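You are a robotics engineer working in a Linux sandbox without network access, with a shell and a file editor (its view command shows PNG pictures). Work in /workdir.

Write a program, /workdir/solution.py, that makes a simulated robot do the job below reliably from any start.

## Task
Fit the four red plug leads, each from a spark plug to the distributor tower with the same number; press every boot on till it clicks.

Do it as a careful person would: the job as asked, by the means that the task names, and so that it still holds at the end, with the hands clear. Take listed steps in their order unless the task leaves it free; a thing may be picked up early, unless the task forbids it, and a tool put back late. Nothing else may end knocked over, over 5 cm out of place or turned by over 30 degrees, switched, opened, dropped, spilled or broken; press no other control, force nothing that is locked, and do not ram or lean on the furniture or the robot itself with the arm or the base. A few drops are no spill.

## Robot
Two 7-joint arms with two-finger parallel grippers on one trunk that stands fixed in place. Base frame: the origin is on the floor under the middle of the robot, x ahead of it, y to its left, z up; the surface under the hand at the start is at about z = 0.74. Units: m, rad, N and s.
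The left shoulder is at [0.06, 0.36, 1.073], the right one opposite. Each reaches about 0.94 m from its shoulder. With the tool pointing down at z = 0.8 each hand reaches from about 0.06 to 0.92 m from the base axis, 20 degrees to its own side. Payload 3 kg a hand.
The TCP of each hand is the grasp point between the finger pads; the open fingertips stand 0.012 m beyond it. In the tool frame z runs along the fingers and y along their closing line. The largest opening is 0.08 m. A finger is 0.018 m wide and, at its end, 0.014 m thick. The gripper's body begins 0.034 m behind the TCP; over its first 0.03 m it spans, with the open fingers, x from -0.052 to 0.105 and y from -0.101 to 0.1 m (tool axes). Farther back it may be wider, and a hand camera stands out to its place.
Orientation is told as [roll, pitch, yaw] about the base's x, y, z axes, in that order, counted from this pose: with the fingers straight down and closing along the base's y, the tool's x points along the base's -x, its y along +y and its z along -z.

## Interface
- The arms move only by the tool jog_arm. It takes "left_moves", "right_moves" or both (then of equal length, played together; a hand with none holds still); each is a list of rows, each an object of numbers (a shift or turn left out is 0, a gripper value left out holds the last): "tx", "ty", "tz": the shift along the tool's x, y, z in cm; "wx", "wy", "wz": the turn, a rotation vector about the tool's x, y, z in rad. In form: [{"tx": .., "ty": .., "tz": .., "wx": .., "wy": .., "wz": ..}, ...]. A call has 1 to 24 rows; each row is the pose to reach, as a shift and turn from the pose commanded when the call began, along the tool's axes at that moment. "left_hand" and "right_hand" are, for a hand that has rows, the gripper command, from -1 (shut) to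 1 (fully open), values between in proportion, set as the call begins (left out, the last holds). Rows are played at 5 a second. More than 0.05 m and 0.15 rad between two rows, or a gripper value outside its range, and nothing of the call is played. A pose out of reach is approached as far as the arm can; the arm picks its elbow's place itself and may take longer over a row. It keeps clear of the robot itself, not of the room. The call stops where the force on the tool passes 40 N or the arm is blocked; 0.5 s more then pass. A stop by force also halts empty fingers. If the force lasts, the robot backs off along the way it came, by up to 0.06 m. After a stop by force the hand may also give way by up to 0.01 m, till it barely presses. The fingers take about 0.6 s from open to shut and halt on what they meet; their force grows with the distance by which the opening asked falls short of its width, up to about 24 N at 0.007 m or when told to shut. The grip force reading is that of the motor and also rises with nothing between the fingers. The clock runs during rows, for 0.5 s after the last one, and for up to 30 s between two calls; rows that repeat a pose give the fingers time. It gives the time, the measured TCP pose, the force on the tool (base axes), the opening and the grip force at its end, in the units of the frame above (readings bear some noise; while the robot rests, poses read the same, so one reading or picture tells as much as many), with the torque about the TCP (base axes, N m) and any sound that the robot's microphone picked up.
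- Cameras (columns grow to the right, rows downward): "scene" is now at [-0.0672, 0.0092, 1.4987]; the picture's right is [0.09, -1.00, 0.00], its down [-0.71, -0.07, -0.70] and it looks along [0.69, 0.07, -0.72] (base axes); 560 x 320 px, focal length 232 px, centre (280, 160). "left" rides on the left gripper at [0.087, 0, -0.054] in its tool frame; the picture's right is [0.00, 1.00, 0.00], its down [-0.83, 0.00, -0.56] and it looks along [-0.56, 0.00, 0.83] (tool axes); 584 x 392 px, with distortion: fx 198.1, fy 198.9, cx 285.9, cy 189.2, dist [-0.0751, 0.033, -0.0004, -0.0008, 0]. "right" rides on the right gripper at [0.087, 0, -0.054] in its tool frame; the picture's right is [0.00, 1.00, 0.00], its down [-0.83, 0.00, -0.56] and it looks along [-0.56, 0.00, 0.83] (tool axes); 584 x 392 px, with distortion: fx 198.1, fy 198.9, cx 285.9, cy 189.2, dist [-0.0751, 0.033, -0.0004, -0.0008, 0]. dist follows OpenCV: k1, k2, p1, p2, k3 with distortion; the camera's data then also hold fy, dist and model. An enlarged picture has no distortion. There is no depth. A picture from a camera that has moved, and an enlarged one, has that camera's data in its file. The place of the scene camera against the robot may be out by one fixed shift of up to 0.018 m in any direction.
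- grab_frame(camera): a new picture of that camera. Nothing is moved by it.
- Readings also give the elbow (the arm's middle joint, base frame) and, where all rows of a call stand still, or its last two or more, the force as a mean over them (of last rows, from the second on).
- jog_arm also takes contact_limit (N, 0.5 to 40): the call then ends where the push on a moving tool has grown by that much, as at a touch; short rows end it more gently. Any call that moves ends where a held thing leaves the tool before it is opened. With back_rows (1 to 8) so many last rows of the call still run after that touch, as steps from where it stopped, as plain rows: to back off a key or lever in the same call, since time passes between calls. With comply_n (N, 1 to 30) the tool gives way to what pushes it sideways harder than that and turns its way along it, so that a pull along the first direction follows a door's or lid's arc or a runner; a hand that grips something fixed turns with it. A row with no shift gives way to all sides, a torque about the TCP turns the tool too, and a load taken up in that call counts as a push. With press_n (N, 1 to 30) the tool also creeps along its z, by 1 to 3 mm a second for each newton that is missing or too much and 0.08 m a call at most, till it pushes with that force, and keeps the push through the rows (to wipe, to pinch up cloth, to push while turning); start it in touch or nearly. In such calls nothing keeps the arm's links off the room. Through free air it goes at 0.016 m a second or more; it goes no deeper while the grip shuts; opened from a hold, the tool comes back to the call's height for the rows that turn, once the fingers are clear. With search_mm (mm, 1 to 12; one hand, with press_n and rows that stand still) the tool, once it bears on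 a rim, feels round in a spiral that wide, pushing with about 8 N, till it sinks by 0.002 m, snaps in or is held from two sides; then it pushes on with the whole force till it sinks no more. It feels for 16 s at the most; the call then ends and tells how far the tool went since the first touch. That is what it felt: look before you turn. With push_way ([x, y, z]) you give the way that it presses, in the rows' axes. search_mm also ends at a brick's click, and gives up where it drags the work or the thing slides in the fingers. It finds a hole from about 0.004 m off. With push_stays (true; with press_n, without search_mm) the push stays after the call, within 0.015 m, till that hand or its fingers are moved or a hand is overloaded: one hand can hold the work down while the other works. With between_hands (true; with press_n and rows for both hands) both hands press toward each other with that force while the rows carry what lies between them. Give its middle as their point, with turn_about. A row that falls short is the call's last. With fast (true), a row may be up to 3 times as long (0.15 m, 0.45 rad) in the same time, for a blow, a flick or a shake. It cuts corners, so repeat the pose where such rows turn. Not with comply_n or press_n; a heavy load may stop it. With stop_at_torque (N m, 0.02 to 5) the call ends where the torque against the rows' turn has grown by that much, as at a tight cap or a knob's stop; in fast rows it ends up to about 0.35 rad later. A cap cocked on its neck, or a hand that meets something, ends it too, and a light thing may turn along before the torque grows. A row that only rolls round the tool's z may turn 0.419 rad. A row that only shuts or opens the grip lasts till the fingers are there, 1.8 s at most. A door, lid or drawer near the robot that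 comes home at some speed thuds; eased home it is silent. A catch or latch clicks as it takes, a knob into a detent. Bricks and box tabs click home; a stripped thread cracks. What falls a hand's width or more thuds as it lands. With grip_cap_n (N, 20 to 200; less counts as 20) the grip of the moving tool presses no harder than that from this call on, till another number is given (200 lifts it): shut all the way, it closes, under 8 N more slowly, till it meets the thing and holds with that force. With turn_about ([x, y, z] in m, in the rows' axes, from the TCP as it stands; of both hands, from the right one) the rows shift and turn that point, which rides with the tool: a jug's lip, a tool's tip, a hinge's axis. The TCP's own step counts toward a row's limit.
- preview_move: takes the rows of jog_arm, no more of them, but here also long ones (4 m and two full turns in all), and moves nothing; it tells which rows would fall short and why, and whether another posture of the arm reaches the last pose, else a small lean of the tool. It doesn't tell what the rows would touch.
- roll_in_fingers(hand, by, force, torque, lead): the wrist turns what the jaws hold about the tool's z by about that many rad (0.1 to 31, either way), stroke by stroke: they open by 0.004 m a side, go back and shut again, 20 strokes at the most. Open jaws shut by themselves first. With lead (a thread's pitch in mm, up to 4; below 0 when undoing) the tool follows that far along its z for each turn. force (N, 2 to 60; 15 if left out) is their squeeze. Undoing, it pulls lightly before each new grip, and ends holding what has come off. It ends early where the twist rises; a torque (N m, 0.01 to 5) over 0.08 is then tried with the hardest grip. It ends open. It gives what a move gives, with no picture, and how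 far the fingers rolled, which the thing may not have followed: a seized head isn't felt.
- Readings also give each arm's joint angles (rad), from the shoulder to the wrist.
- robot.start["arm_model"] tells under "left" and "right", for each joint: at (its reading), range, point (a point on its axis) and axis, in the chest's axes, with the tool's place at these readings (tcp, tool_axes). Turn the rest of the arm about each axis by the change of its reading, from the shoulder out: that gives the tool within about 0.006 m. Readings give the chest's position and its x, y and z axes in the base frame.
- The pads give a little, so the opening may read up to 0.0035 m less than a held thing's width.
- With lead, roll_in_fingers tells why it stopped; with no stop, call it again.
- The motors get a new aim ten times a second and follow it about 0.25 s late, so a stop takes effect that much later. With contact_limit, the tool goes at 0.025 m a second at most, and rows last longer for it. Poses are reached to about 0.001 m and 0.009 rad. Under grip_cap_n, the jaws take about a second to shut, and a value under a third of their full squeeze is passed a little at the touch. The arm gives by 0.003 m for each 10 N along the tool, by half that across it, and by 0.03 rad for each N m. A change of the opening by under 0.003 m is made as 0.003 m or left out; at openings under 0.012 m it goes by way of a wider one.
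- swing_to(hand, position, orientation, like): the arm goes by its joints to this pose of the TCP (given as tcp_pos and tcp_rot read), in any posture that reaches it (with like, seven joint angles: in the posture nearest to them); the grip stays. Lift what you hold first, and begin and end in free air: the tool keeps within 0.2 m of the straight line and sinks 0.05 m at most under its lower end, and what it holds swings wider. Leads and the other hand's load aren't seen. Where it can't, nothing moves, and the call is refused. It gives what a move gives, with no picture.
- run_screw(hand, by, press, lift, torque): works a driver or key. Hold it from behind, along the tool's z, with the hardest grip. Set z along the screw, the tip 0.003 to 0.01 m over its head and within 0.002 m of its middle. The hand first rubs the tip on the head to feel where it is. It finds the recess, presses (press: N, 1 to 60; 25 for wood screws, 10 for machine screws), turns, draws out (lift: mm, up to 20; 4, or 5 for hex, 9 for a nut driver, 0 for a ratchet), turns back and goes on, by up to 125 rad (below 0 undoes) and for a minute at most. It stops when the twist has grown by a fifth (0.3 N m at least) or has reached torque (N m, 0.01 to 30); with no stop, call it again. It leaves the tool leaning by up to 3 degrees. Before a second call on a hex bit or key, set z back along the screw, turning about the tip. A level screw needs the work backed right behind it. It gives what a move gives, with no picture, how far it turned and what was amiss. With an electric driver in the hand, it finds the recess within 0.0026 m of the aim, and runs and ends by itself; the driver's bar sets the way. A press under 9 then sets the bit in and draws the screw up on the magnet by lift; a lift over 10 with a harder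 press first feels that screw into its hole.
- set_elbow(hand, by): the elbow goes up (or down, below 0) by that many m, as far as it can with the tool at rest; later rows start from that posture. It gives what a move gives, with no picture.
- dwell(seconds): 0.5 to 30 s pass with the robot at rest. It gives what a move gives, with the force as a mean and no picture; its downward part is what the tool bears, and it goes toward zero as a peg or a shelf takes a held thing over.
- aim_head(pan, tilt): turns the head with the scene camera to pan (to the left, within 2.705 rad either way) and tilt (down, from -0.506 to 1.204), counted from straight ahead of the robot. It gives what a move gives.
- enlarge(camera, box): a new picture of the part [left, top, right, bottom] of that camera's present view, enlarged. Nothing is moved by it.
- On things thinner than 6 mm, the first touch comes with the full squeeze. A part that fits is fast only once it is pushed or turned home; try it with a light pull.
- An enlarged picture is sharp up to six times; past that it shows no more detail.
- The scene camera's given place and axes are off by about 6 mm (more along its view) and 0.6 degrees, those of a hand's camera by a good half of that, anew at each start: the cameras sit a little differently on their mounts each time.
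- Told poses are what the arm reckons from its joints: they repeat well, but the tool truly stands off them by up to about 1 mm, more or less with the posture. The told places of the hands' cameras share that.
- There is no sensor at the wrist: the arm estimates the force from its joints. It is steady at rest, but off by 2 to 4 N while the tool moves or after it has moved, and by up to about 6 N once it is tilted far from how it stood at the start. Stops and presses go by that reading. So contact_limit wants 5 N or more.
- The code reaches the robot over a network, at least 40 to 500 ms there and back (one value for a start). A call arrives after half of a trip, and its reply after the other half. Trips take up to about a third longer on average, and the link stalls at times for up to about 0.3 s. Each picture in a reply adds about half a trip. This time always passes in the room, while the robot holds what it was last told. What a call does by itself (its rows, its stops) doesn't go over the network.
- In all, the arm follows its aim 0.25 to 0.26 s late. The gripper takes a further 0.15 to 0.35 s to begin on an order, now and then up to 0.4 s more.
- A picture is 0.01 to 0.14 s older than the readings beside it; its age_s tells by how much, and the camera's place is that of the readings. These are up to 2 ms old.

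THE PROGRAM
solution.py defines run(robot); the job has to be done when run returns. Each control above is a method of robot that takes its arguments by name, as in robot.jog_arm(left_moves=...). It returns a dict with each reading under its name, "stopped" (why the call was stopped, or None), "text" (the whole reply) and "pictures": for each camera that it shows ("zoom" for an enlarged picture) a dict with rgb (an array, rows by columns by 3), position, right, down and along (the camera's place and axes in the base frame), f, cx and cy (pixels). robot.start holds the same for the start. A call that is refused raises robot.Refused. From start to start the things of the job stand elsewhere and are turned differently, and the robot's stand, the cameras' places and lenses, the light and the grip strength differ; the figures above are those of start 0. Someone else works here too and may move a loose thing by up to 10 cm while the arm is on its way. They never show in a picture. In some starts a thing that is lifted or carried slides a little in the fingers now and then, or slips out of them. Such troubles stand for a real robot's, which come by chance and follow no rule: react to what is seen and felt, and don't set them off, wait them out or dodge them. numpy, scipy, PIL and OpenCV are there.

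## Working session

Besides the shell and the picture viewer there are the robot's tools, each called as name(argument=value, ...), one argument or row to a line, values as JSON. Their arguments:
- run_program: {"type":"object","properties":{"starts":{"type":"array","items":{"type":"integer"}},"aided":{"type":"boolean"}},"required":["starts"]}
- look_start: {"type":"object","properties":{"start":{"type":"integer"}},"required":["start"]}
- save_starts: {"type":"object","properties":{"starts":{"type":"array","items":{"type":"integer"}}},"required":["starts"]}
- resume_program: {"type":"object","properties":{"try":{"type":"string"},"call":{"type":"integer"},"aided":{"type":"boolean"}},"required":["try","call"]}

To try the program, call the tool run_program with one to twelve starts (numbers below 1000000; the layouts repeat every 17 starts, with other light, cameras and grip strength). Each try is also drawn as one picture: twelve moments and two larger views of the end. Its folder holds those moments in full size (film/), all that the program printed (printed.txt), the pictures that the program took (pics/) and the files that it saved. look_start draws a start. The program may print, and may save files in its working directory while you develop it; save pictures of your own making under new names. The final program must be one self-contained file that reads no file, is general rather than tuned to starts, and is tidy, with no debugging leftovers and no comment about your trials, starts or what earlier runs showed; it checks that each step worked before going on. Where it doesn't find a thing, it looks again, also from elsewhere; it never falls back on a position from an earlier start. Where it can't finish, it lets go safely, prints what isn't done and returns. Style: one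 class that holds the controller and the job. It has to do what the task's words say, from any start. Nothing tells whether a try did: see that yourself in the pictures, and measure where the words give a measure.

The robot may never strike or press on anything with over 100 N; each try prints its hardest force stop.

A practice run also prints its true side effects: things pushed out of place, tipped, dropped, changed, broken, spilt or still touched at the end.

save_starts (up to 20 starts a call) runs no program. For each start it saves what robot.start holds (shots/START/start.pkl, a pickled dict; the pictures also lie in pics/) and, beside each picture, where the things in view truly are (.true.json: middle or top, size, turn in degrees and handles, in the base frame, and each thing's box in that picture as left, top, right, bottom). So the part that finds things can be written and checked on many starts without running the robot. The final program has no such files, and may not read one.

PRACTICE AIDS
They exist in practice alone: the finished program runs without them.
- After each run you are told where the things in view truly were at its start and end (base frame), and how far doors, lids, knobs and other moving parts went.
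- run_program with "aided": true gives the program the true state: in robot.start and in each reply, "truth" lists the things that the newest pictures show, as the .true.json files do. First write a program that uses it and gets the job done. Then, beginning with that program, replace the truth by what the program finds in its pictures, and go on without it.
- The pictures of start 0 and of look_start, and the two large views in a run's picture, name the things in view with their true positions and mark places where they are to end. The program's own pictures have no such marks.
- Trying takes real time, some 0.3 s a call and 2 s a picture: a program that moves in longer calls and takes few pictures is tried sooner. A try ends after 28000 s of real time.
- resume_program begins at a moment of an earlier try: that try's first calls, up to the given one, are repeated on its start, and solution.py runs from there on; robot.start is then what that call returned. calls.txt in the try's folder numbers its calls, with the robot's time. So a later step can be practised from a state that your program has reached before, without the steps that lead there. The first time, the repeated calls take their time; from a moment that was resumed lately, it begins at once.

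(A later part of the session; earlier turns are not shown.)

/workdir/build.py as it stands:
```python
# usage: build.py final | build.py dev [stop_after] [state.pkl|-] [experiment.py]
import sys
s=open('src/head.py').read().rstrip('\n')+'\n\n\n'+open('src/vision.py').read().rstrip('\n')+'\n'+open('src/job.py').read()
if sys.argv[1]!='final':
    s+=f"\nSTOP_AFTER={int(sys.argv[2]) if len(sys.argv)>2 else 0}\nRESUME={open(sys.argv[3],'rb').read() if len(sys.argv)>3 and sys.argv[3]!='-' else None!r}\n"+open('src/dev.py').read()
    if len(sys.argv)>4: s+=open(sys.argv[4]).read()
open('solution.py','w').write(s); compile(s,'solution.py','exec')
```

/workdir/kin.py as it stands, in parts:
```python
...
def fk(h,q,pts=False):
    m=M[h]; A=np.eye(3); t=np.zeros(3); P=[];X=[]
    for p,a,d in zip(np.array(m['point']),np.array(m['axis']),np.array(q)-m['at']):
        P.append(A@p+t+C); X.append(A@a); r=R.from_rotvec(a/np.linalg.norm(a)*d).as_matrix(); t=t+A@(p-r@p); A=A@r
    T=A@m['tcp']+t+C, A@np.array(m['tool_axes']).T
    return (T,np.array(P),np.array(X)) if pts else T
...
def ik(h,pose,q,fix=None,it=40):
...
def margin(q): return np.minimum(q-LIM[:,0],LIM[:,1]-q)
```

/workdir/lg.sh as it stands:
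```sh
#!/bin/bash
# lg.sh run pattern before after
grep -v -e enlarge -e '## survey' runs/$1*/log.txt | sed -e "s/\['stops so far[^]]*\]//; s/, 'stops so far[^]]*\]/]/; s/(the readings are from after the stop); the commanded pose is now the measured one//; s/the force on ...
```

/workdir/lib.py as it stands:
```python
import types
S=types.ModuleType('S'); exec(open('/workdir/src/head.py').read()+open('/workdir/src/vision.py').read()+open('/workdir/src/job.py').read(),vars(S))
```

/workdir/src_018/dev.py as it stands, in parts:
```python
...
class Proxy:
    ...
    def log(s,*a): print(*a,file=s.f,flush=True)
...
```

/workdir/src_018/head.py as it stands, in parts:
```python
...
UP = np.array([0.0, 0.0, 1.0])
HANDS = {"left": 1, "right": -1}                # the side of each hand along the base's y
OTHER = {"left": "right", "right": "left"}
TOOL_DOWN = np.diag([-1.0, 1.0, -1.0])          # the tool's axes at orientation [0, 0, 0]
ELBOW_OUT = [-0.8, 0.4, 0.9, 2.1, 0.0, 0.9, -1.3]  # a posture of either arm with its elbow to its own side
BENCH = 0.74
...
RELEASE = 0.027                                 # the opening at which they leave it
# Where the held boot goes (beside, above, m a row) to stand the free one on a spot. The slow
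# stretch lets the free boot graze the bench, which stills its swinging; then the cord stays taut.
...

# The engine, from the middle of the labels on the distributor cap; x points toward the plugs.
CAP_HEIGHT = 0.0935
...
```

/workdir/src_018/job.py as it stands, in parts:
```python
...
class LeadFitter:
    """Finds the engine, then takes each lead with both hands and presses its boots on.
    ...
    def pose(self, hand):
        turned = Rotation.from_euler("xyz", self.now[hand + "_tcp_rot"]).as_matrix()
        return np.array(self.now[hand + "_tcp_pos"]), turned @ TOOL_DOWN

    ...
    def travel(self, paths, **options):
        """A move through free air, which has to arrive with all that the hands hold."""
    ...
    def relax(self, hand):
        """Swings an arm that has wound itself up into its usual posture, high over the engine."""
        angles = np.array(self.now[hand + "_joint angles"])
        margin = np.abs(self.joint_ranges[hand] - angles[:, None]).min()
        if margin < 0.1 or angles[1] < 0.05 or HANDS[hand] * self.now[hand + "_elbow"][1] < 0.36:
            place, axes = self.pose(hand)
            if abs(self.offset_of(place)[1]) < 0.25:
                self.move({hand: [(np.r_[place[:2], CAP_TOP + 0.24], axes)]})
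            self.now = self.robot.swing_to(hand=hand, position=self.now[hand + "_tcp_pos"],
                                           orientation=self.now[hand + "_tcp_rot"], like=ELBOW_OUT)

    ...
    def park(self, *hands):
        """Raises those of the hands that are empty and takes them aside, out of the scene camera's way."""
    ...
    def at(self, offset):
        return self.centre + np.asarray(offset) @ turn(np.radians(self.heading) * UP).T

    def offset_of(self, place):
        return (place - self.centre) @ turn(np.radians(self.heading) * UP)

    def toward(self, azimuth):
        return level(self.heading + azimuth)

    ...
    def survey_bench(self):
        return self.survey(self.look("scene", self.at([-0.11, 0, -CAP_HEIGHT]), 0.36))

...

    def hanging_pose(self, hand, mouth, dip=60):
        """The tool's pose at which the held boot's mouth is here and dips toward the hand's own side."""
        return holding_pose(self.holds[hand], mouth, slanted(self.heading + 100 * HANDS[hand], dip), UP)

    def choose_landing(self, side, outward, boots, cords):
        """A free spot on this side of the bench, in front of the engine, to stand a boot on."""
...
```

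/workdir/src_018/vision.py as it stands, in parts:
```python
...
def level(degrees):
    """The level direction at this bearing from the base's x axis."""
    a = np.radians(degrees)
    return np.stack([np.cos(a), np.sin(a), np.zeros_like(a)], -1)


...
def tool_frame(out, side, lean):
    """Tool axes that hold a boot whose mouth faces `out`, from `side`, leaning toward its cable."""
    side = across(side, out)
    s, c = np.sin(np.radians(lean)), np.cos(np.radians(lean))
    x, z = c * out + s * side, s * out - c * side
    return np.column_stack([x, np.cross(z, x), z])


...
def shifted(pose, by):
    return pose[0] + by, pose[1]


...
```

```bash
cd /workdir
cat > exp/land.py <<'EOF'

PATHS={'A':((0.13,0.265,0.025),(0.242,0.185,0.015),(0.322,0.125,0.015)),
       'B':((0.10,0.265,0.025),(0.25,0.19,0.015),(0.33,0.125,0.015)),
       'C':((0.09,0.255,0.025),(0.28,0.19,0.015),(0.36,0.125,0.015)),
       'D':((0.12,0.255,0.025),(0.37,0.125,0.015))}
def work(self):
    holder,=self.holds
    hand, side = OTHER[holder], HANDS[holder]
    self.park(hand)
    outward = self.toward(100 * side); A=np.array([outward,self.toward(10*side),UP]); first=True
    for rep in range(4):
      for name,path in PATHS.items():
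        start=self.pose(holder)
        stops = [max(self.offset_of(start[0])[0], -0.15), 0.32 * side, 0.22], [-0.16, 0.25 * side, 0.2]
        self.travel({holder: [shifted(start, 0.05 * UP)] + [self.hanging_pose(holder, self.at(stop)) for stop in stops]}, pace=0.03)
        if first or name=='A':
            lying, cords = self.survey_bench(); first=False
            spot = self.choose_landing(-side, outward, lying, cords); self.missed.append(spot)
        self.travel({holder: [self.hanging_pose(holder, spot + path[0][0] * outward + path[0][1] * UP)]}, pace=path[0][2])
        self.travel({holder: [self.hanging_pose(holder, spot + b * outward + a * UP) for b,a,_ in path[1:]]}, pace=path[1][2])
        T=self.robot.r.grab_frame(camera='scene')['truth']; T=T['things'] if isinstance(T,dict) else T
        p=self.pose(holder)[0]
        B=[A@(np.array(t['centre'])-spot) for t in T if t['name']=='lead boot' and abs(t['centre'][2]-0.7495)>0.003 and np.linalg.norm(np.array(t['centre'])-p)>0.05 and t['centre'][2]<0.82]
        self.robot.log('  @@',name,np.round(self.offset_of(spot)[:2],2),[np.round(b,3) for b in B])
    raise KeyboardInterrupt
LeadFitter.work=work
EOF
python3 build.py dev 0 runs/018_start102/state020.pkl exp/land.py
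```

```text
(no output)
```

resume_program(
  try="018_start102",
  call=20,
  aided=true,
)

```text
start 102: the program ran to its end; ended at 248 s after 68 calls; force stops 0; side effects: ht0 a is still touched; picture: runs/022_start102/film.png
truly, at the start (base frame, m): plug lead middle [0.461, 0.014, 0.745]; lead boot middle [0.436, 0.199, 0.749], turned 8.0 degrees; lead boot middle [0.486, -0.172, 0.749], turned -173.0 degrees; plug lead middle [0.619, 0.106, 0.745]; lead boot middle [0.62, 0.293, 0.749], turned 2.0 degrees; lead boot middle [0.619, -0.081, 0.749], turned 179.0 degrees; plug lead middle [0.547, 0.013, 0.745]; lead boot middle [0.549, 0.2, 0.749], turned 0.0 degrees; lead boot middle [0.544, -0.174, 0.749], turned 178.0 degrees; plug lead middle [0.637, 0.014, 0.749]; lead boot middle [0.633, 0.201, 0.75], turned -169.0 degrees; lead boot middle [0.642, -0.174, 0.749], turned 1.0 degrees; red tape gun middle [0.602, 0.424, 0.769], turned 10.0 degrees; sold label middle [0.808, 0.36, 0.815], turned -90.0 degrees
truly, at the end (base frame, m): plug lead middle [0.413, 0.132, 0.833]; lead boot middle [0.421, 0.243, 0.887], turned -76.0 degrees; lead boot middle [0.389, 0.078, 0.664], turned -103.0 degrees; plug lead middle [0.619, 0.106, 0.745]; lead boot middle [0.62, 0.293, 0.749], turned 2.0 degrees; lead boot middle [0.619, -0.081, 0.749], turned 179.0 degrees; plug lead middle [0.543, 0.014, 0.745]; lead boot middle [0.549, 0.201, 0.75], turned -6.0 degrees; lead boot middle [0.554, -0.172, 0.75], turned -171.0 degrees; plug lead middle [0.637, 0.014, 0.749]; lead boot middle [0.633, 0.201, 0.75], turned -169.0 degrees; lead boot middle [0.642, -0.174, 0.749], turned 1.0 degrees; caliper pad middle [0.615, -0.495, 0.78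], turned -90.0 degrees; caliper pad middle [0.567, -0.495, 0.78], turned -90.0 degrees; pad shim middle [0.665, -0.495, 0.786], turned -90.0 degrees; red tape gun middle [0.602, 0.424, 0.769], turned 10.0 degrees
```

```bash
cd /workdir && grep -e @@ -e Error runs/022*/log.txt
```

```text
  @@ A [-0.19 -0.18] [array([ 0.11 , -0.058, -0.045])]
  @@ B [-0.19 -0.18] [array([ 0.143, -0.056, -0.064])]
  @@ C [-0.19 -0.18] [array([ 0.205, -0.047, -0.08 ])]
  @@ D [-0.19 -0.18] [array([0.063, 0.018, 0.023])]
  @@ A [-0.17 -0.22] [array([ 0.102, -0.082, -0.041])]
  @@ B [-0.17 -0.22] [array([ 0.112, -0.081, -0.04 ])]
  @@ C [-0.17 -0.22] [array([ 0.053, -0.003,  0.023])]
  @@ D [-0.17 -0.22] [array([ 0.063, -0.007,  0.023])]
  @@ A [-0.16 -0.1 ] [array([0.028, 0.074, 0.023])]
  @@ B [-0.16 -0.1 ] [array([ 0.025, -0.02 ,  0.023])]
  @@ C [-0.16 -0.1 ] [array([ 0.052, -0.008,  0.023])]
  @@ D [-0.16 -0.1 ] [array([ 0.066, -0.045,  0.023])]
  @@ A [-0.18 -0.14] [array([0.017, 0.03 , 0.023])]
  @@ B [-0.18 -0.14] [array([ 0.111, -0.07 , -0.042])]
  @@ C [-0.18 -0.14] [array([ 0.135, -0.065, -0.043])]
  @@ D [-0.18 -0.14] [array([ 0.207, -0.058, -0.076])]
```

```bash
cd /workdir && cat > exp/land2.py <<'EOF'

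def work(self):
    holder,=self.holds
    hand, side = OTHER[holder], HANDS[holder]
    self.park(hand)
    outward = self.toward(100 * side); A=np.array([outward,self.toward(10*side),UP])
    spot=self.at([-0.13,-0.18*side,-CAP_HEIGHT])
    def see():
        T=self.robot.r.grab_frame(camera='scene')['truth']; T=T['things'] if isinstance(T,dict) else T
        p=self.pose(holder)[0]
        B=[A@(np.array(t['centre'])-spot) for t in T if t['name']=='lead boot' and np.linalg.norm(np.array(t['centre'])-p)>0.05 and self.offset_of(np.array(t['centre']))[0]<-0.045]
        return B[0] if B else np.zeros(3)*np.nan
    def go(b,a,dip,pace=0.015):
        self.travel({holder: [self.hanging_pose(holder, spot + b * outward + a * UP,dip)]}, pace=pace)
    start=self.pose(holder)
    stops = [max(self.offset_of(start[0])[0], -0.15), 0.32 * side, 0.22], [-0.16, 0.25 * side, 0.2]
    self.travel({holder: [shifted(start, 0.05 * UP)] + [self.hanging_pose(holder, self.at(stop)) for stop in stops]}, pace=0.03)
    for dip in (60,45,30,10):
        go(0.19,0.36,dip,0.025); self.robot.dwell(seconds=3); c=see()
        self.robot.log('  @@ dip',dip,'hang',np.round(c-[0.19,0,0.36],3))
        b0,a0=0.19-c[0],0.36-c[2]+0.024
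        for slope in (0,1.5):
            go(b0,a0+0.03,dip); self.robot.dwell(seconds=2)
            for d in (0,0.01,0.02,0.04,0.06)+((0.08,0.1) if slope else ()):
                go(b0+slope*d,a0-d,dip,0.008)
                self.robot.log('  @@   slope',slope,'d',d,'at',round(b0+slope*d,3),round(a0-d,3),np.round(see(),3))
            go(b0+slope*0.05,a0+0.03,dip)
    raise KeyboardInterrupt
LeadFitter.work=work
EOF
python3 build.py dev 0 runs/018_start102/state232.pkl exp/land2.py
```

```text
(no output)
```

resume_program(
  try="018_start102",
  call=232,
  aided=true,
)

```text
start 102: the program ran to its end; ended at 641 s after 133 calls; force stops 0; side effects: ht3 b is still touched; picture: runs/023_start102/film.png
truly, at the start (base frame, m): plug lead middle [0.461, 0.014, 0.745]; lead boot middle [0.436, 0.199, 0.749], turned 8.0 degrees; lead boot middle [0.486, -0.172, 0.749], turned -173.0 degrees; plug lead middle [0.619, 0.106, 0.745]; lead boot middle [0.62, 0.293, 0.749], turned 2.0 degrees; lead boot middle [0.619, -0.081, 0.749], turned 179.0 degrees; plug lead middle [0.547, 0.013, 0.745]; lead boot middle [0.549, 0.2, 0.749], turned 0.0 degrees; lead boot middle [0.544, -0.174, 0.749], turned 178.0 degrees; plug lead middle [0.637, 0.014, 0.749]; lead boot middle [0.633, 0.201, 0.75], turned -169.0 degrees; lead boot middle [0.642, -0.174, 0.749], turned 1.0 degrees; red tape gun middle [0.602, 0.424, 0.769], turned 10.0 degrees; sold label middle [0.808, 0.36, 0.815], turned -90.0 degrees
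truly, at the end (base frame, m): plug lead middle [0.724, 0.017, 0.959]; lead boot middle [0.684, 0.054, 0.864], turned -77.0 degrees; lead boot middle [0.763, -0.008, 0.856], turned -114.0 degrees; plug lead middle [0.704, 0.04, 0.957]; lead boot middle [0.763, 0.069, 0.856], turned -84.0 degrees; lead boot middle [0.638, 0.007, 0.863], turned -104.0 degrees; plug lead middle [0.727, -0.03, 0.957]; lead boot middle [0.684, 0.007, 0.863], turned 14.0 degrees; lead boot middle [0.763, -0.084, 0.856], turned -100.0 degrees; plug lead middle [0.513, 0.101, 0.976]; lead boot middle [0.52, 0.147, 0.798], turned -86.0 degrees; lead boot middle [0.492, -0.01, 1.088], turned -153.0 degrees; red tape gun middle [0.602, 0.424, 0.769], turned 10.0 degrees; sold label middle [0.808, 0.36, 0.815], turned -90.0 degrees; label feeder middle [0.834, 0.36, 0.777], turned -90.0 degrees; shipping carton back wall middle [0.583, 0.66, 0.752], turned to 178.0 degrees (shut 90.0, open 0.0)
truly, parts that move: shipping carton back wall turns from 90 (shut) to 0 (open) degrees: 178 at the start, 178 to 178 on the way, 178 at the end
```

```bash
cd /workdir && grep -e @@ -e Error runs/023*/log.txt
```

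```text
  @@ dip 60 hang [-0.185  0.003 -0.192]
  @@   slope 0 d 0 at 0.185 0.216 [-0.015  0.003  0.026]
  @@   slope 0 d 0.01 at 0.185 0.206 [ 0.059 -0.119  0.023]
  @@   slope 0 d 0.02 at 0.185 0.196 [ 0.009 -0.076  0.025]
  @@   slope 0 d 0.04 at 0.185 0.176 [-0.006 -0.072  0.025]
  @@   slope 0 d 0.06 at 0.185 0.156 [-0.01  -0.073  0.026]
  @@   slope 1.5 d 0 at 0.185 0.216 [-0.004 -0.005  0.025]
  @@   slope 1.5 d 0.01 at 0.2 0.206 [-0.003 -0.006  0.025]
  @@   slope 1.5 d 0.02 at 0.215 0.196 [-0.002 -0.005  0.025]
  @@   slope 1.5 d 0.04 at 0.245 0.176 [ 0.001 -0.006  0.026]
  @@   slope 1.5 d 0.06 at 0.275 0.156 [ 0.007 -0.006  0.025]
  @@   slope 1.5 d 0.08 at 0.305 0.136 [ 0.017 -0.008  0.024]
  @@   slope 1.5 d 0.1 at 0.335 0.116 [ 0.034 -0.014  0.024]
  @@ dip 45 hang [-0.185 -0.    -0.223]
  @@   slope 0 d 0 at 0.185 0.247 [ 0.    -0.001  0.025]
  @@   slope 0 d 0.01 at 0.185 0.237 [-0.015 -0.01   0.025]
  @@   slope 0 d 0.02 at 0.185 0.227 [-0.03  -0.001  0.025]
  @@   slope 0 d 0.04 at 0.185 0.207 [-0.049 -0.004  0.025]
  @@   slope 0 d 0.06 at 0.185 0.187 [-0.064 -0.004  0.025]
  @@   slope 1.5 d 0 at 0.185 0.247 [-0.003 -0.002  0.025]
  @@   slope 1.5 d 0.01 at 0.2 0.237 [-0.002 -0.002  0.025]
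  @@   slope 1.5 d 0.02 at 0.215 0.227 [-0.001 -0.003  0.025]
  @@   slope 1.5 d 0.04 at 0.245 0.207 [ 0.    -0.003  0.025]
  @@   slope 1.5 d 0.06 at 0.275 0.187 [ 0.005 -0.003  0.026]
  @@   slope 1.5 d 0.08 at 0.305 0.167 [ 0.011 -0.004  0.025]
  @@   slope 1.5 d 0.1 at 0.335 0.147 [ 0.021 -0.006  0.023]
  @@ dip 30 hang [-0.176  0.    -0.254]
  @@   slope 0 d 0 at 0.176 0.278 [-0.01  -0.001  0.028]
  @@   slope 0 d 0.01 at 0.176 0.268 [-0.014 -0.001  0.024]
  @@   slope 0 d 0.02 at 0.176 0.258 [-0.015 -0.002  0.024]
  @@   slope 0 d 0.04 at 0.176 0.238 [-0.02  -0.001  0.025]
  @@   slope 0 d 0.06 at 0.176 0.218 [-0.024 -0.     0.026]
  @@   slope 1.5 d 0 at 0.176 0.278 [-0.009  0.     0.029]
  @@   slope 1.5 d 0.01 at 0.191 0.268 [-0.009  0.     0.025]
  @@   slope 1.5 d 0.02 at 0.206 0.258 [-0.009  0.     0.025]
  @@   slope 1.5 d 0.04 at 0.236 0.238 [-0.007 -0.     0.025]
  @@   slope 1.5 d 0.06 at 0.266 0.218 [-0.005 -0.001  0.026]
  @@   slope 1.5 d 0.08 at 0.296 0.198 [ 0.    -0.001  0.025]
  @@   slope 1.5 d 0.1 at 0.326 0.178 [ 0.006 -0.001  0.024]
  @@ dip 10 hang [-0.171 -0.002 -0.289]
  @@   slope 0 d 0 at 0.171 0.313 [0.004 0.019 0.024]
  @@   slope 0 d 0.01 at 0.171 0.303 [-0.002  0.033  0.025]
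  @@   slope 0 d 0.02 at 0.171 0.293 [-0.02   0.032  0.025]
  @@   slope 0 d 0.04 at 0.171 0.273 [-0.026  0.03   0.026]
  @@   slope 0 d 0.06 at 0.171 0.253 [-0.029  0.028  0.025]
  @@   slope 1.5 d 0 at 0.171 0.313 [0.007 0.008 0.024]
  @@   slope 1.5 d 0.01 at 0.186 0.303 [0.006 0.009 0.024]
  @@   slope 1.5 d 0.02 at 0.201 0.293 [0.006 0.009 0.024]
  @@   slope 1.5 d 0.04 at 0.231 0.273 [0.006 0.009 0.024]
  @@   slope 1.5 d 0.06 at 0.261 0.253 [0.006 0.009 0.024]
  @@   slope 1.5 d 0.08 at 0.291 0.233 [0.008 0.01  0.025]
  @@   slope 1.5 d 0.1 at 0.321 0.213 [0.013 0.008 0.025]
```

```bash
cd /workdir
./lg.sh 018_start102 '!! choose_azimuth' 22 22 260 | cut -c1-250; grep -h '## choose_azimuth' runs/018*/log.txt | cut -c1-60 | sort | uniq -c
```

```text
99 L 207.6 6 [0.5548, 0.1842, 0.828] [-0.003, -0.084, -1.749] F [0.5, -0.3, -1.0] w 0.06 q [-0.1, 0.4, 0.4, 2.3, -0.1, 0.5, -1.4]  
  ## find_slanted [] -> {mouth=[0.5548 0.1938 0.7463] out=[ 0.3378  0.5911 -0.7324] floor=0.7400 share=0.9949}  cpu 1.2
101 L 211.4 6 [0.55, 0.1849, 0.7938] [-0.007, -0.038, -2.089] F [0.3, -3.2, 0.9] w 0.042 q [-0.0, 0.5, 0.3, 2.3, -0.3, 0.4, -1.6]  
102 L 213.7 7 [0.5489, 0.1834, 0.7692] [0.005, -0.04, -2.085] F [0.4, -1.2, 0.8] w 0.042 q [-0.0, 0.5, 0.3, 2.3, -0.3, 0.4, -1.5]  
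103 L 215.4 2 [0.549, 0.1833, 0.7694] [0.005, -0.04, -2.087] F [0.4, -1.2, 1.2] w 0.0178 q [-0.0, 0.5, 0.3, 2.3, -0.3, 0.4, -1.5]  
  ## take_far_boot [right] -> None  cpu 2.6
== advance (3, 5) at call 103
104 L 218.4 11 [0.5099, 0.1477, 0.9489] [0.007, -0.787, -1.398] F [0.3, 0.3, -0.6] w 0.0178 q [-0.9, -0.0, 1.2, 2.5, 1.3, 0.7, -2.2]  
104 R 218.4 11 [0.5096, -0.0864, 0.9482] [-0.009, -0.787, 1.398] F [-1.3, -2.0, -0.9] w 0.0181 q [-1.1, 0.8, 1.4, 2.6, -0.3, 0.1, -0.9]  
  ## measure_hold [left] -> True {mouth=[ 0.0104 -0.0006  0.024 ] out=[ 0.6993 -0.0129  0.7148] share=0.8980} lean 45.6 cpu 0.5
  ## measure_hold [right] -> True {mouth=[ 0.0133 -0.0012  0.0209] out=[ 0.7143 -0.015   0.6997] share=0.8980} lean 44.4 cpu 0.5
107 preview_move every row is in reach
  ## choose_azimuth [right 3] -> -100  cpu 0.1
108 L 224.3 0 [0.5096, 0.1469, 0.9484] [0.005, -0.787, -1.402] F [-0.3, -0.4, -0.5] w 0.0178 q [-1.4, -1.5, 1.4, 2.5, 2.1, 2.0, -2.0]  
109 preview_move left hand would fall short: row 1, 2 (row 1: the arm would meet the other arm; short by 0.016 m and 0.14 rad; another posture of the arm reaches the last pose)
110 preview_move left hand would fall short: row 1, 2 (row 1: the arm would meet the other arm; short by 0.024 m and 0.209 rad; another posture of the arm reaches the last pose)
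111 preview_move left hand would fall short: row 1, 2 (row 1: the arm would meet the other arm; short by 0.032 m and 0.279 rad; no clear posture reaches the last pose from here; it does with the tool turned by [-0.175, -0.07, -0.175] rad about the ba
112 preview_move left hand would fall short: row 1, 2 (row 1: the arm would meet the other arm; short by 0.039 m and 0.349 rad; no clear posture reaches the last pose from here; it does with the tool turned by [-0.175, -0.07, -0.175] rad about the ba
113 preview_move left hand would fall short: row 1, 2 (row 1: the arm would meet the other arm; short by 0.047 m and 0.436 rad; no clear posture reaches the last pose from here; it does with the tool turned by [-0.157, -0.087, -0.175] rad about the b
114 preview_move left hand would fall short: row 1, 2 (row 1: the arm would meet the other arm; short by 0.012 m and 0.105 rad; another posture of the arm reaches the last pose)
115 preview_move left hand would fall short: row 2 (row 2: the arm would meet the other arm; short by 0.078 m and 0.0 rad; another posture of the arm reaches the last pose)
116 preview_move left hand would fall short: row 2 (row 2: the arm would meet the other arm; short by 0.041 m and 0.0 rad; another posture of the arm reaches the last pose)
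  !! choose_azimuth RuntimeError('a post is out of reach')
  !! fit_lead RuntimeError('a post is out of reach')
== advance (3, 5) at call 116
117 L 232.2 21 [0.5162, 0.2116, 0.7879] [0.0, 0.45, -1.394] F [1.6, 0.6, -1.2] w 0.0178 q [-1.4, -1.4, 1.9, 2.2, 1.1, 1.2, -1.6]  
117 R 232.2 21 [0.5116, -0.1267, 0.8109] [0.0, -0.014, 1.398] F [-0.6, -1.4, 1.4] w 0.0181 q [-0.4, 0.6, 0.8, 2.3, -0.8, 0.6, -0.4]  
118 L 233.7 2 [0.5164, 0.2113, 0.7875] [0.0, 0.45, -1.394] F [2.1, -0.2, -1.2] w 0.0268 q [-1.4, -1.4, 1.9, 2.2, 1.1, 1.2, -1.6]  
119 L 235.2 3 [0.5189, 0.1939, 0.8237] [0.0, 0.448, -1.394] F [1.4, -1.3, -1.9] w 0.0268 q [-1.4, -1.4, 1.8, 2.2, 1.1, 1.2, -1.6]  
  ## lay_down [left] -> None  cpu 0.0
== advance (3, 5) at call 119
120 L 237.6 8 [0.6032, 0.3489, 0.9844] [0.001, -0.087, -1.405] F [-0.1, -0.7, -0.1] w 0.0268 q [-1.8, -1.0, 1.5, 2.1, 1.1, 1.3, -2.1]  
121 L 240.5 0 [0.6033, 0.3483, 0.9839] [-0.002, -0.089, -1.405] F [1.9, 0.0, 0.6] w 0.0268 q [-0.9, 0.1, 0.9, 2.2, -0.0, 0.8, -1.4]  
122 R 244.2 14 [0.5021, -0.2115, 1.0579] [0.002, -0.265, 1.395] F [-0.1, -1.2, 1.2] w 0.0181 q [-1.8, 0.6, 2.1, 2.4, -0.4, 0.9, -0.8]  
  ## choose_landing [1] -> [0.5219 0.17   0.74  ]  cpu 0.0
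124 R 248.4 10 [0.496, 0.0246, 1.0304] [-0.002, -0.278, 1.394] F [-1.1, -1.0, 0.1] w 0.0181 q [-0.6, 0.2, 1.3, 2.2, -0.0, 0.7, -0.7]  
125 R 249.9 3 [0.4931, 0.0196, 1.008] [0.007, -0.272, 1.391] F [-1.5, 0.4, 0.7] w 0.0181 q [-0.6, 0.2, 1.3, 2.2, -0.1, 0.6, -0.7]  
126 R 255.0 21 [0.4926, 0.01, 0.9683] [0.0, -0.274, 1.393] F [-0.5, -1.4, 1.3] w 0.0181 q [-0.5, 0.3, 1.1, 2.3, -0.1, 0.5, -0.6]  
127 R 257.2 7 [0.48, -0.0617, 0.9389] [-0.004, -0.267, 1.393] F [-1.3, 1.2, -0.1] w 0.0181 q [-0.8, 0.2, 1.3, 2.5, 0.0, 0.5, -0.8]  
128 R 259.5 7 [0.4662, -0.1395, 0.8895] [-0.002, -0.275, 1.4] F [-0.3, 0.1, 0.4] w 0.0181 q [-0.9, 0.2, 1.4, 2.6, -0.0, 0.3, -1.0]  
  ## find_slanted [] -> {mouth=[0.5244 0.1714 0.7456] out=[ 0.1664  0.6985 -0.696 ] floor=0.7400 share=1.0000}  cpu 0.5
130 L 263.5 7 [0.523, 0.1622, 0.8285] [0.0, -0.082, -1.742] F [1.5, -1.2, 0.9] w 0.0598 q [-0.4, 0.4, 0.7, 2.4, -0.5, 0.5, -1.0]  
  ## find_slanted [] -> {mouth=[0.5218 0.1704 0.7472] out=[ 0.1518  0.7075 -0.6903] floor=0.7400 share=0.9949}  cpu 0.6
132 L 267.4 3 [0.5195, 0.1564, 0.794] [0.005, 0.021, -1.787] F [1.3, 0.0, 0.4] w 0.0418 q [-0.2, 0.5, 0.6, 2.3, -0.7, 0.5, -0.9]  
133 L 269.6 7 [0.5183, 0.1571, 0.7691] [-0.004, 0.019, -1.785] F [1.7, -1.9, -0.9] w 0.0418 q [-0.2, 0.6, 0.5, 2.3, -0.7, 0.4, -0.9]  
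      7   ## choose_azimuth [left 0] -> 100  cpu 0.1
      2   ## choose_azimuth [left 1] -> 100  cpu 0.0
      4   ## choose_azimuth [left 1] -> 100  cpu 0.1
      6   ## choose_azimuth [left 4] -> 100  cpu 0.1
      1   ## choose_azimuth [left 5] -> 185  cpu 0.1
      5   ## choose_azimuth [left 5] -> 190  cpu 0.1
      6   ## choose_azimuth [right 2] -> -110  cpu 0.1
      8   ## choose_azimuth [right 3] -> -100  cpu 0.1
      6   ## choose_azimuth [right 6] -> -190  cpu 0.1
      6   ## choose_azimuth [right 7] -> -105  cpu 0.1
```

```bash
cd /workdir && for d in runs/018*; do echo $d; grep -v -e enlarge -e preview $d/log.txt | grep -B3 -E '(##|!!) choose_azimuth' | grep -E '^[0-9]+ [LR] [0-9.]+ 0 |choose_azimuth' | sed -e 's/\[0\.[0-9, .-]*\] \[[-0-9., ]*\] F.*w 0[.0-9]*//' | cut -c1-170; done; cat kin.py
```

```text
runs/018_start101
  ## choose_azimuth [right 2] -> -110  cpu 0.1
  ## choose_azimuth [left 4] -> 100  cpu 0.1
  ## choose_azimuth [right 3] -> -100  cpu 0.1
84 L 147.2 0  q [-1.1, 1.5, 1.5, 2.3, -1.3, 0.7, -0.4]  
  ## choose_azimuth [left 5] -> 190  cpu 0.1
  ## choose_azimuth [left 1] -> 100  cpu 0.0
  ## choose_azimuth [right 7] -> -105  cpu 0.1
  ## choose_azimuth [left 0] -> 100  cpu 0.1
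212 R 375.1 0  q [-1.2, 1.2, 1.4, 2.4, -1.0, 0.5, -0.6]  ['right hand out of reach, approached as far as the arm can: row 1']
  ## choose_azimuth [right 6] -> -190  cpu 0.1
runs/018_start102
  ## choose_azimuth [right 2] -> -110  cpu 0.1
  ## choose_azimuth [left 4] -> 100  cpu 0.1
  ## choose_azimuth [right 3] -> -100  cpu 0.1
108 L 224.3 0  q [-1.4, -1.5, 1.4, 2.5, 2.1, 2.0, -2.0]  
  !! choose_azimuth RuntimeError('a post is out of reach')
  ## choose_azimuth [right 3] -> -100  cpu 0.1
139 L 279.0 0  q [-1.4, 1.5, 1.5, 2.5, -1.3, 0.7, -0.4]  
  ## choose_azimuth [left 5] -> 190  cpu 0.1
  ## choose_azimuth [left 1] -> 100  cpu 0.1
  ## choose_azimuth [right 7] -> -105  cpu 0.1
  ## choose_azimuth [left 0] -> 100  cpu 0.1
268 R 530.7 0  q [-1.2, 1.4, 1.4, 2.4, -1.4, 0.6, -0.2]  
  ## choose_azimuth [right 6] -> -190  cpu 0.1
runs/018_start103
  ## choose_azimuth [right 2] -> -110  cpu 0.1
  ## choose_azimuth [left 4] -> 100  cpu 0.1
  ## choose_azimuth [right 3] -> -100  cpu 0.1
102 L 202.6 0  q [-1.1, 1.5, 1.5, 2.3, -1.3, 0.7, -0.4]  
  ## choose_azimuth [left 5] -> 190  cpu 0.1
  ## choose_azimuth [left 1] -> 100  cpu 0.1
  ## choose_azimuth [right 7] -> -105  cpu 0.1
  ## choose_azimuth [left 0] -> 100  cpu 0.1
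229 R 446.9 0  q [-1.2, 1.5, 1.5, 2.3, -1.3, 0.7, -0.5]  
  ## choose_azimuth [right 6] -> -190  cpu 0.1
runs/018_start104
  ## choose_azimuth [right 2] -> -110  cpu 0.1
  ## choose_azimuth [left 4] -> 100  cpu 0.1
  ## choose_azimuth [right 3] -> -100  cpu 0.1
115 L 206.6 0  q [-1.1, 1.5, 1.5, 2.3, -1.3, 0.7, -0.4]  
  ## choose_azimuth [left 5] -> 190  cpu 0.1
  ## choose_azimuth [left 1] -> 100  cpu 0.1
  ## choose_azimuth [right 7] -> -105  cpu 0.1
  ## choose_azimuth [left 0] -> 100  cpu 0.1
234 R 397.3 0  q [-1.2, 1.5, 1.5, 2.3, -1.3, 0.7, -0.5]  
  ## choose_azimuth [right 6] -> -190  cpu 0.1
runs/018_start105
  ## choose_azimuth [right 2] -> -110  cpu 0.1
  ## choose_azimuth [left 4] -> 100  cpu 0.1
  ## choose_azimuth [right 3] -> -100  cpu 0.1
95 L 174.0 0  q [-1.2, -1.5, 1.5, 2.4, 2.2, 1.8, -1.8]  
  !! choose_azimuth RuntimeError('a post is out of reach')
  ## choose_azimuth [right 3] -> -100  cpu 0.1
126 L 222.2 0  q [-1.1, 1.5, 1.5, 2.4, -1.5, 0.7, -0.1]  
  ## choose_azimuth [left 5] -> 190  cpu 0.1
  ## choose_azimuth [left 1] -> 100  cpu 0.1
  ## choose_azimuth [right 7] -> -105  cpu 0.1
  ## choose_azimuth [left 0] -> 100  cpu 0.1
243 R 424.9 0  q [-1.4, -0.9, 1.5, 2.5, 1.7, 1.5, -2.3]  ['right hand out of reach, approached as far as the arm can: row 1']
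  !! choose_azimuth RuntimeError('a post is out of reach')
  ## choose_azimuth [left 0] -> 100  cpu 0.1
274 R 472.1 0  q [-1.5, 1.4, 1.5, 2.5, -1.2, 0.7, -0.5]  
  ## choose_azimuth [right 6] -> -190  cpu 0.1
runs/018_start106
  ## choose_azimuth [right 2] -> -110  cpu 0.1
  ## choose_azimuth [left 4] -> 100  cpu 0.1
  ## choose_azimuth [right 3] -> -100  cpu 0.1
101 L 207.3 0  q [-1.3, -1.5, 1.5, 2.2, 2.3, 1.7, -1.8]  
  ## choose_azimuth [left 5] -> 185  cpu 0.1
  ## choose_azimuth [left 1] -> 100  cpu 0.0
  ## choose_azimuth [right 7] -> -105  cpu 0.1
  ## choose_azimuth [left 0] -> 100  cpu 0.1
235 R 464.4 0  q [-1.5, 1.1, 1.4, 2.4, -0.7, 0.5, -0.9]  ['right hand out of reach, approached as far as the arm can: row 1']
  ## choose_azimuth [right 6] -> -190  cpu 0.1
import pickle,numpy as np
from scipy.spatial.transform import Rotation as R
from scipy.optimize import least_squares
M=pickle.load(open('/workdir/shots/0/start.pkl','rb'))['arm_model']
C=np.array([0,0,1.0731])
def fk(h,q,pts=False):
    m=M[h]; A=np.eye(3); t=np.zeros(3); P=[];X=[]
    for p,a,d in zip(np.array(m['point']),np.array(m['axis']),np.array(q)-m['at']):
        P.append(A@p+t+C); X.append(A@a); r=R.from_rotvec(a/np.linalg.norm(a)*d).as_matrix(); t=t+A@(p-r@p); A=A@r
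    T=A@m['tcp']+t+C, A@np.array(m['tool_axes']).T
    return (T,np.array(P),np.array(X)) if pts else T
LIM=np.array(M['left']['range'])
def ik(h,pose,q,fix=None,it=40):
    q=np.array(q,float)
    for _ in range(it):
        (p,A),P,X=fk(h,q,True)
        e=np.r_[pose[0]-p,R.from_matrix(pose[1]@A.T).as_rotvec()]
        if np.abs(e).max()<1e-4: return q
        J=np.vstack([np.cross(X,p-P).T,X.T])
        if fix is not None: J[:,fix]=0
        d=J.T@np.linalg.solve(J@J.T+1e-5*np.eye(6),e); q+=d*min(1,0.4/np.abs(d).max())
    return None
def margin(q): return np.minimum(q-LIM[:,0],LIM[:,1]-q)
```

```bash
cd /workdir && cat > swivel.py <<'EOF'
import sys,re,numpy as np
from kin import *
def psi(h,q):
    T,P,X=fk(h,q,True); S,E,W=P[1],P[3],P[5]
    S=np.array([0.06,0.36*(1 if h=='left' else -1),1.073])
    n=(W-S)/np.linalg.norm(W-S); u=np.array([0,0,1.])-n*n[2]; u/=np.linalg.norm(u); o=np.cross(u,n)*(1 if h=='left' else -1)
    return np.degrees(np.arctan2((E-S)@o,(E-S)@u)),E
if __name__=='__main__':
  out={'L':[],'R':[]}
  for l in open(sys.argv[1]):
    m=re.match(r'(\d+) ([LR]) [\d.]+ (\d+) (\[.*?\]) (\[.*?\]) F .* q (\[.*?\])',l)
    if m:
        h='left' if m[2]=='L' else 'right'; p,E=psi(h,eval(m[6])); out[m[2]].append(f'{m[1]}:{p:.0f}'+('*' if m[3]=='0' else ''))
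    elif l.startswith('  ##') and l.split()[1] in('take_boot','take_far_boot','fit_lead','lay_down'):
        for k in out: out[k].append('|'+l.split()[1]+'\n')
  for k in out: print(k,' '.join(out[k]))
EOF
python3 swivel.py runs/018_start105/log.txt
```

```text
L 4:6 6:24 8:3 9:10* 16:28 18:25 19:28 20:28 |take_boot
 21:-12 23:20 24:18 25:18 26:14 27:14 |take_far_boot
 34:39 39:49 51:49 53:49 54:54 55:54 56:54 57:54 58:53 59:54 60:16 |fit_lead
 62:31 64:28 65:31 66:31 |take_boot
 67:-20 69:-22 70:-21 71:-20 72:-16 73:-10 78:27 80:-19 81:-19 82:-21 83:-14 84:-14 |take_far_boot
 91:-9 95:-87* 104:-80 105:-80 106:-75 |lay_down
 107:-61 108:9* 117:18 119:22 120:19 121:19 |take_far_boot
 122:39 126:85* 128:72 139:76 141:72 142:72 143:72 144:72 145:72 146:73 147:72 148:84 |fit_lead
 |take_boot
 171:77 173:75 174:75 175:75 |take_far_boot
 176:78 181:72 182:76 184:76 185:72 186:72 187:72 188:72 189:72 190:68 191:72 192:47 |fit_lead
 204:45 206:42 207:42 208:42 |take_boot
 209:69 211:45 212:44 213:42 214:42 215:42 |take_far_boot
 222:35 223:35 224:33 |lay_down
 225:42 234:40 236:42 237:42 238:42 |take_far_boot
 239:55 252:37 |lay_down
 257:47 259:30 260:28 261:34 262:29 263:27 |take_far_boot
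 270:44 276:65 277:64 279:68 280:68 281:68 282:68 283:68 284:64 285:65 286:35 |fit_lead

R 3:-1 10:-2 12:6 14:-0 |take_boot
 29:2 31:2 32:2 33:2 |take_far_boot
 34:-0 39:10 40:11 42:15 43:16 44:16 45:16 46:16 47:16 48:15 49:10 50:1 |fit_lead
 |take_boot
 75:3 77:1 86:2 88:-0 89:0 90:0 |take_far_boot
 91:-0 104:7 |lay_down
 109:-6 111:-4 112:-4 113:-4 114:-4 115:-3 |take_far_boot
 122:-0 128:6 129:11 131:11 132:12 133:12 134:12 135:12 136:11 137:10 138:1 |fit_lead
 150:3 152:3 153:4 154:4 |take_boot
 155:-2 157:-0 158:-0 159:-0 160:-0 161:-0 163:-2 165:-2 166:-2 167:-0 168:-2 169:-0 |take_far_boot
 176:-0 181:3 193:4 195:5 196:5 197:5 198:5 199:5 200:4 201:3 202:-0 |fit_lead
 |take_boot
 217:2 219:2 220:0 221:0 |take_far_boot
 222:2 |lay_down
 226:-0 228:-0 229:-0 230:-0 231:-0 232:-0 |take_far_boot
 239:-0 243:-52* 252:-74 253:-74 254:-76 |lay_down
 255:-61 256:5* 265:15 267:18 268:19 269:19 |take_far_boot
 270:46 274:80* 276:69 287:72 289:72 290:72 291:72 292:72 293:69 294:72 295:68 296:84 |fit_lead
```

```bash
cd /workdir && cat > t_park.py <<'EOF'
from lib import S
from kin import *
from swivel import psi
np.set_printoptions(precision=2,suppress=True,linewidth=200)
for D in ([0.68,0.0,0.8335],[0.66,-0.12,0.8335],[0.71,0.08,0.8335]):
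  for h,s in S.HANDS.items():
    pose=np.array(D)+[-0.06,0.32*s,0.15],S.tool_frame(-S.UP,S.level(100*s),85)
    for like in ([-0.8,0.4,0.9,2.1,0,0.9,-1.3],[-1.3,0.9,1.4,2.2,-0.8,1.1,-1.3],[-1.4,1.1,1.5,2.2,-1.0,1.2,-1.2]):
        q=ik(h,pose,like); p,E=psi(h,q); print(D,h,q,round(p),E,margin(q).min().round(2))
EOF
python3 t_park.py
```

```text
[0.68, 0.0, 0.8335] left [-0.81  0.21  0.89  2.14 -0.1   0.85 -1.27] 10 [0.19 0.4  1.37] 0.89
[0.68, 0.0, 0.8335] left [-1.26  0.71  1.45  2.1  -0.73  1.04 -0.84] 41 [0.2  0.54 1.31] 0.94
[0.68, 0.0, 0.8335] left [-1.28  0.93  1.54  2.07 -0.94  1.19 -0.72] 55 [0.21 0.58 1.26] 0.8
[0.68, 0.0, 0.8335] right [-0.81  0.21  0.89  2.14 -0.1   0.85 -1.27] 10 [ 0.19 -0.4   1.37] 0.89
[0.68, 0.0, 0.8335] right [-1.26  0.71  1.45  2.1  -0.73  1.04 -0.84] 41 [ 0.2  -0.54  1.31] 0.94
[0.68, 0.0, 0.8335] right [-1.28  0.93  1.54  2.07 -0.94  1.19 -0.73] 55 [ 0.21 -0.58  1.26] 0.8
[0.66, -0.12, 0.8335] left [-0.64  0.22  0.94  2.15 -0.13  0.83 -1.03] 10 [0.19 0.38 1.37] 0.89
[0.66, -0.12, 0.8335] left [-1.04  0.67  1.43  2.11 -0.71  1.   -0.64] 39 [0.23 0.5  1.31] 0.93
[0.66, -0.12, 0.8335] left [-1.07  0.89  1.53  2.08 -0.93  1.15 -0.52] 53 [0.25 0.54 1.27] 0.84
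[0.66, -0.12, 0.8335] right [-1.05  0.16  0.89  2.19 -0.05  0.86 -1.52] 7 [ 0.17 -0.41  1.38] 0.85
[0.66, -0.12, 0.8335] right [-1.54  0.72  1.5   2.14 -0.74  1.07 -1.05] 43 [ 0.15 -0.57  1.31] 0.9
[0.66, -0.12, 0.8335] right [-1.54  0.96  1.58  2.11 -0.95  1.22 -0.93] 57 [ 0.15 -0.62  1.26] 0.77
[0.71, 0.08, 0.8335] left [-0.85  0.31  0.81  2.02 -0.18  0.9  -1.36] 13 [0.2  0.43 1.36] 1.02
[0.71, 0.08, 0.8335] left [-1.28  0.76  1.37  1.97 -0.75  1.1  -0.99] 44 [0.2  0.56 1.29] 0.97
[0.71, 0.08, 0.8335] left [-1.32  0.97  1.49  1.95 -0.95  1.24 -0.88] 57 [0.21 0.59 1.25] 0.76
[0.71, 0.08, 0.8335] right [-0.6   0.35  0.83  1.99 -0.22  0.89 -1.06] 15 [ 0.23 -0.4   1.35] 1.04
[0.71, 0.08, 0.8335] right [-0.98  0.73  1.33  1.95 -0.73  1.07 -0.74] 41 [ 0.25 -0.5   1.3 ] 1.0
[0.71, 0.08, 0.8335] right [-1.02  0.93  1.46  1.93 -0.93  1.2  -0.63] 54 [ 0.27 -0.54  1.25] 0.8
```

```bash
cd /workdir && python3 - <<'EOF'
import re
h=open('src/head.py').read()
h=h.replace("ELBOW_OUT = [-0.8, 0.4, 0.9, 2.1, 0.0, 0.9, -1.3]  # a posture of either arm with its elbow to its own side",
"ELBOW_OUT = [-1.3, 0.9, 1.5, 2.1, -0.9, 1.2, -0.8]  # a posture of either arm with its elbow out")
a=h.index("# Where the held boot goes"); b=h.index("# The engine, from")
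h=h[:a]+'''# A lead hangs from a boot that dips like this; any steeper, and its cord would flop over sideways.
HANGING_DIP = 35
# The held boot's way (beside, above, m a row) that stands the free one on a spot with the cord taut.
LANDING = ((0.125, 0.303, 0.025), (0.33, 0.165, 0.013))

'''+h[b:]
open('src/head.py','w').write(h)
j=open('src/job.py').read()
j=j.replace("def hanging_pose(self, hand, mouth, dip=60):","def hanging_pose(self, hand, mouth, dip=HANGING_DIP):")
j=j.replace("0.32 * side, 0.22], [-0.16, 0.25 * side, 0.2]","0.32 * side, 0.26], [-0.16, 0.25 * side, 0.245]")
j=j.replace('''        if margin < 0.1 or angles[1] < 0.05 or HANDS[hand] * self.now[hand + "_elbow"][1] < 0.36:''','''        if margin < 0.1 or angles[1] < 0.05 or HANDS[hand] * self.now[hand + "_elbow"][1] < 0.48:''')
open('src/job.py','w').write(j)
s=open('exp/land.py').read()
s=re.sub(r"PATHS=.*?\)\)\}\n","PATHS={'A':LANDING,'B':((0.15,0.30,0.025),(0.33,0.165,0.015)),'C':((0.125, 0.303, 0.025), (0.345, 0.165, 0.013))}\n",s,flags=re.S)
s=s.replace("0.32 * side, 0.22], [-0.16, 0.25 * side, 0.2]","0.32 * side, 0.26], [-0.16, 0.25 * side, 0.245]")
open('exp/land.py','w').write(s)
EOF
python3 build.py dev 0 runs/018_start102/state020.pkl exp/land.py
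```

```text
(no output)
```

resume_program(
  try="018_start102",
  call=20,
  aided=true,
)

```text
start 102: the program ran to its end; ended at 192 s after 52 calls; force stops 0; side effects: ht0 a is still touched; picture: runs/024_start102/film.png
truly, at the start (base frame, m): plug lead middle [0.461, 0.014, 0.745]; lead boot middle [0.436, 0.199, 0.749], turned 8.0 degrees; lead boot middle [0.486, -0.172, 0.749], turned -173.0 degrees; plug lead middle [0.619, 0.106, 0.745]; lead boot middle [0.62, 0.293, 0.749], turned 2.0 degrees; lead boot middle [0.619, -0.081, 0.749], turned 179.0 degrees; plug lead middle [0.547, 0.013, 0.745]; lead boot middle [0.549, 0.2, 0.749], turned 0.0 degrees; lead boot middle [0.544, -0.174, 0.749], turned 178.0 degrees; plug lead middle [0.637, 0.014, 0.749]; lead boot middle [0.633, 0.201, 0.75], turned -169.0 degrees; lead boot middle [0.642, -0.174, 0.749], turned 1.0 degrees; red tape gun middle [0.602, 0.424, 0.769], turned 10.0 degrees; sold label middle [0.808, 0.36, 0.815], turned -90.0 degrees
truly, at the end (base frame, m): plug lead middle [0.455, 0.053, 0.879]; lead boot middle [0.425, 0.211, 0.918], turned -73.0 degrees; lead boot middle [0.482, -0.088, 0.763], turned -90.0 degrees; plug lead middle [0.619, 0.106, 0.745]; lead boot middle [0.62, 0.293, 0.749], turned 2.0 degrees; lead boot middle [0.619, -0.081, 0.749], turned 179.0 degrees; plug lead middle [0.547, 0.017, 0.745]; lead boot middle [0.549, 0.204, 0.75], turned -3.0 degrees; lead boot middle [0.553, -0.17, 0.75], turned -174.0 degrees; plug lead middle [0.637, 0.014, 0.749]; lead boot middle [0.633, 0.201, 0.75], turned -169.0 degrees; lead boot middle [0.642, -0.174, 0.749], turned 1.0 degrees; caliper pad middle [0.615, -0.495, 0.78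], turned -90.0 degrees; caliper pad middle [0.567, -0.495, 0.78], turned -90.0 degrees; pad shim middle [0.665, -0.495, 0.786], turned -90.0 degrees; pad shim middle [0.707, -0.495, 0.786], turned -90.0 degrees
```

```bash
cd /workdir && grep -e @@ -e Error runs/024*/log.txt
```

```text
  @@ A [-0.19 -0.18] [array([0.019, 0.061, 0.023])]
  @@ B [-0.19 -0.18] [array([ 0.127, -0.058, -0.059])]
  @@ C [-0.19 -0.18] [array([ 0.124, -0.057, -0.044])]
  @@ A [-0.16 -0.22] [array([0.033, 0.101, 0.023])]
  @@ B [-0.16 -0.22] [array([0.01 , 0.016, 0.023])]
  @@ C [-0.16 -0.22] [array([0.041, 0.086, 0.023])]
  @@ A [-0.16 -0.1 ] [array([0.007, 0.007, 0.023])]
  @@ B [-0.16 -0.1 ] [array([0.07 , 0.015, 0.024])]
  @@ C [-0.16 -0.1 ] [array([0.022, 0.   , 0.023])]
  @@ A [-0.18 -0.14] [array([ 0.1  , -0.072, -0.041])]
  @@ B [-0.18 -0.14] [array([0.011, 0.014, 0.024])]
  @@ C [-0.18 -0.14] [array([0.022, 0.004, 0.023])]
```

```bash
cd /workdir && cat > exp/land3.py <<'EOF'

def work(self):
    holder,=self.holds
    hand, side = OTHER[holder], HANDS[holder]
    self.park(hand)
    outward = self.toward(100 * side); A=np.array([outward,self.toward(10*side),UP])
    spot=self.at([-0.18,-0.16*side,-CAP_HEIGHT])
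    def see():
        T=self.robot.r.grab_frame(camera='scene')['truth']; T=T['things'] if isinstance(T,dict) else T
        p=self.pose(holder)[0]
        B=[A@(np.array(t['centre'])-spot) for t in T if t['name']=='lead boot' and abs(t['centre'][2]-0.7495)>0.003 and np.linalg.norm(np.array(t['centre'])-p)>0.05 and self.offset_of(np.array(t['centre']))[0]<-0.03]
        return np.round(B[0],3) if B else np.zeros(3)*np.nan
    def go(b,a,dip,pace=0.015):
        self.travel({holder: [self.hanging_pose(holder, spot + b * outward + a * UP,dip)]}, pace=pace)
    for dip,(b0,a0) in ((35,(0.179,0.266)),(45,(0.185,0.247)))*2:
      for mode in ('watch','steps','plain'):
        start=self.pose(holder)
        stops = [max(self.offset_of(start[0])[0], -0.15), 0.32 * side, 0.26], [-0.16, 0.25 * side, 0.245]
        self.travel({holder: [shifted(start, 0.05 * UP)] + [self.hanging_pose(holder, self.at(stop),dip) for stop in stops]}, pace=0.03)
        self.robot.log('  @@',dip,mode,'lifted',see())
        go(b0-0.054,a0+0.036,dip,0.025)
        if mode=='watch':
            self.robot.log('  @@    hang',np.array([see() for k in range(8)]).T[:2].tolist())
        if mode=='steps':
            for d in (-0.015,0,0.015,0.03,0.06):
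                go(b0+1.5*d,a0-d,dip,0.013); self.robot.log('  @@    step',d,see())
        go(b0+0.15,a0-0.1,dip,0.013)
        self.robot.log('  @@    end',see())
    raise KeyboardInterrupt
LeadFitter.work=work
EOF
python3 build.py dev 0 runs/018_start102/state020.pkl exp/land3.py
```

```text
(no output)
```

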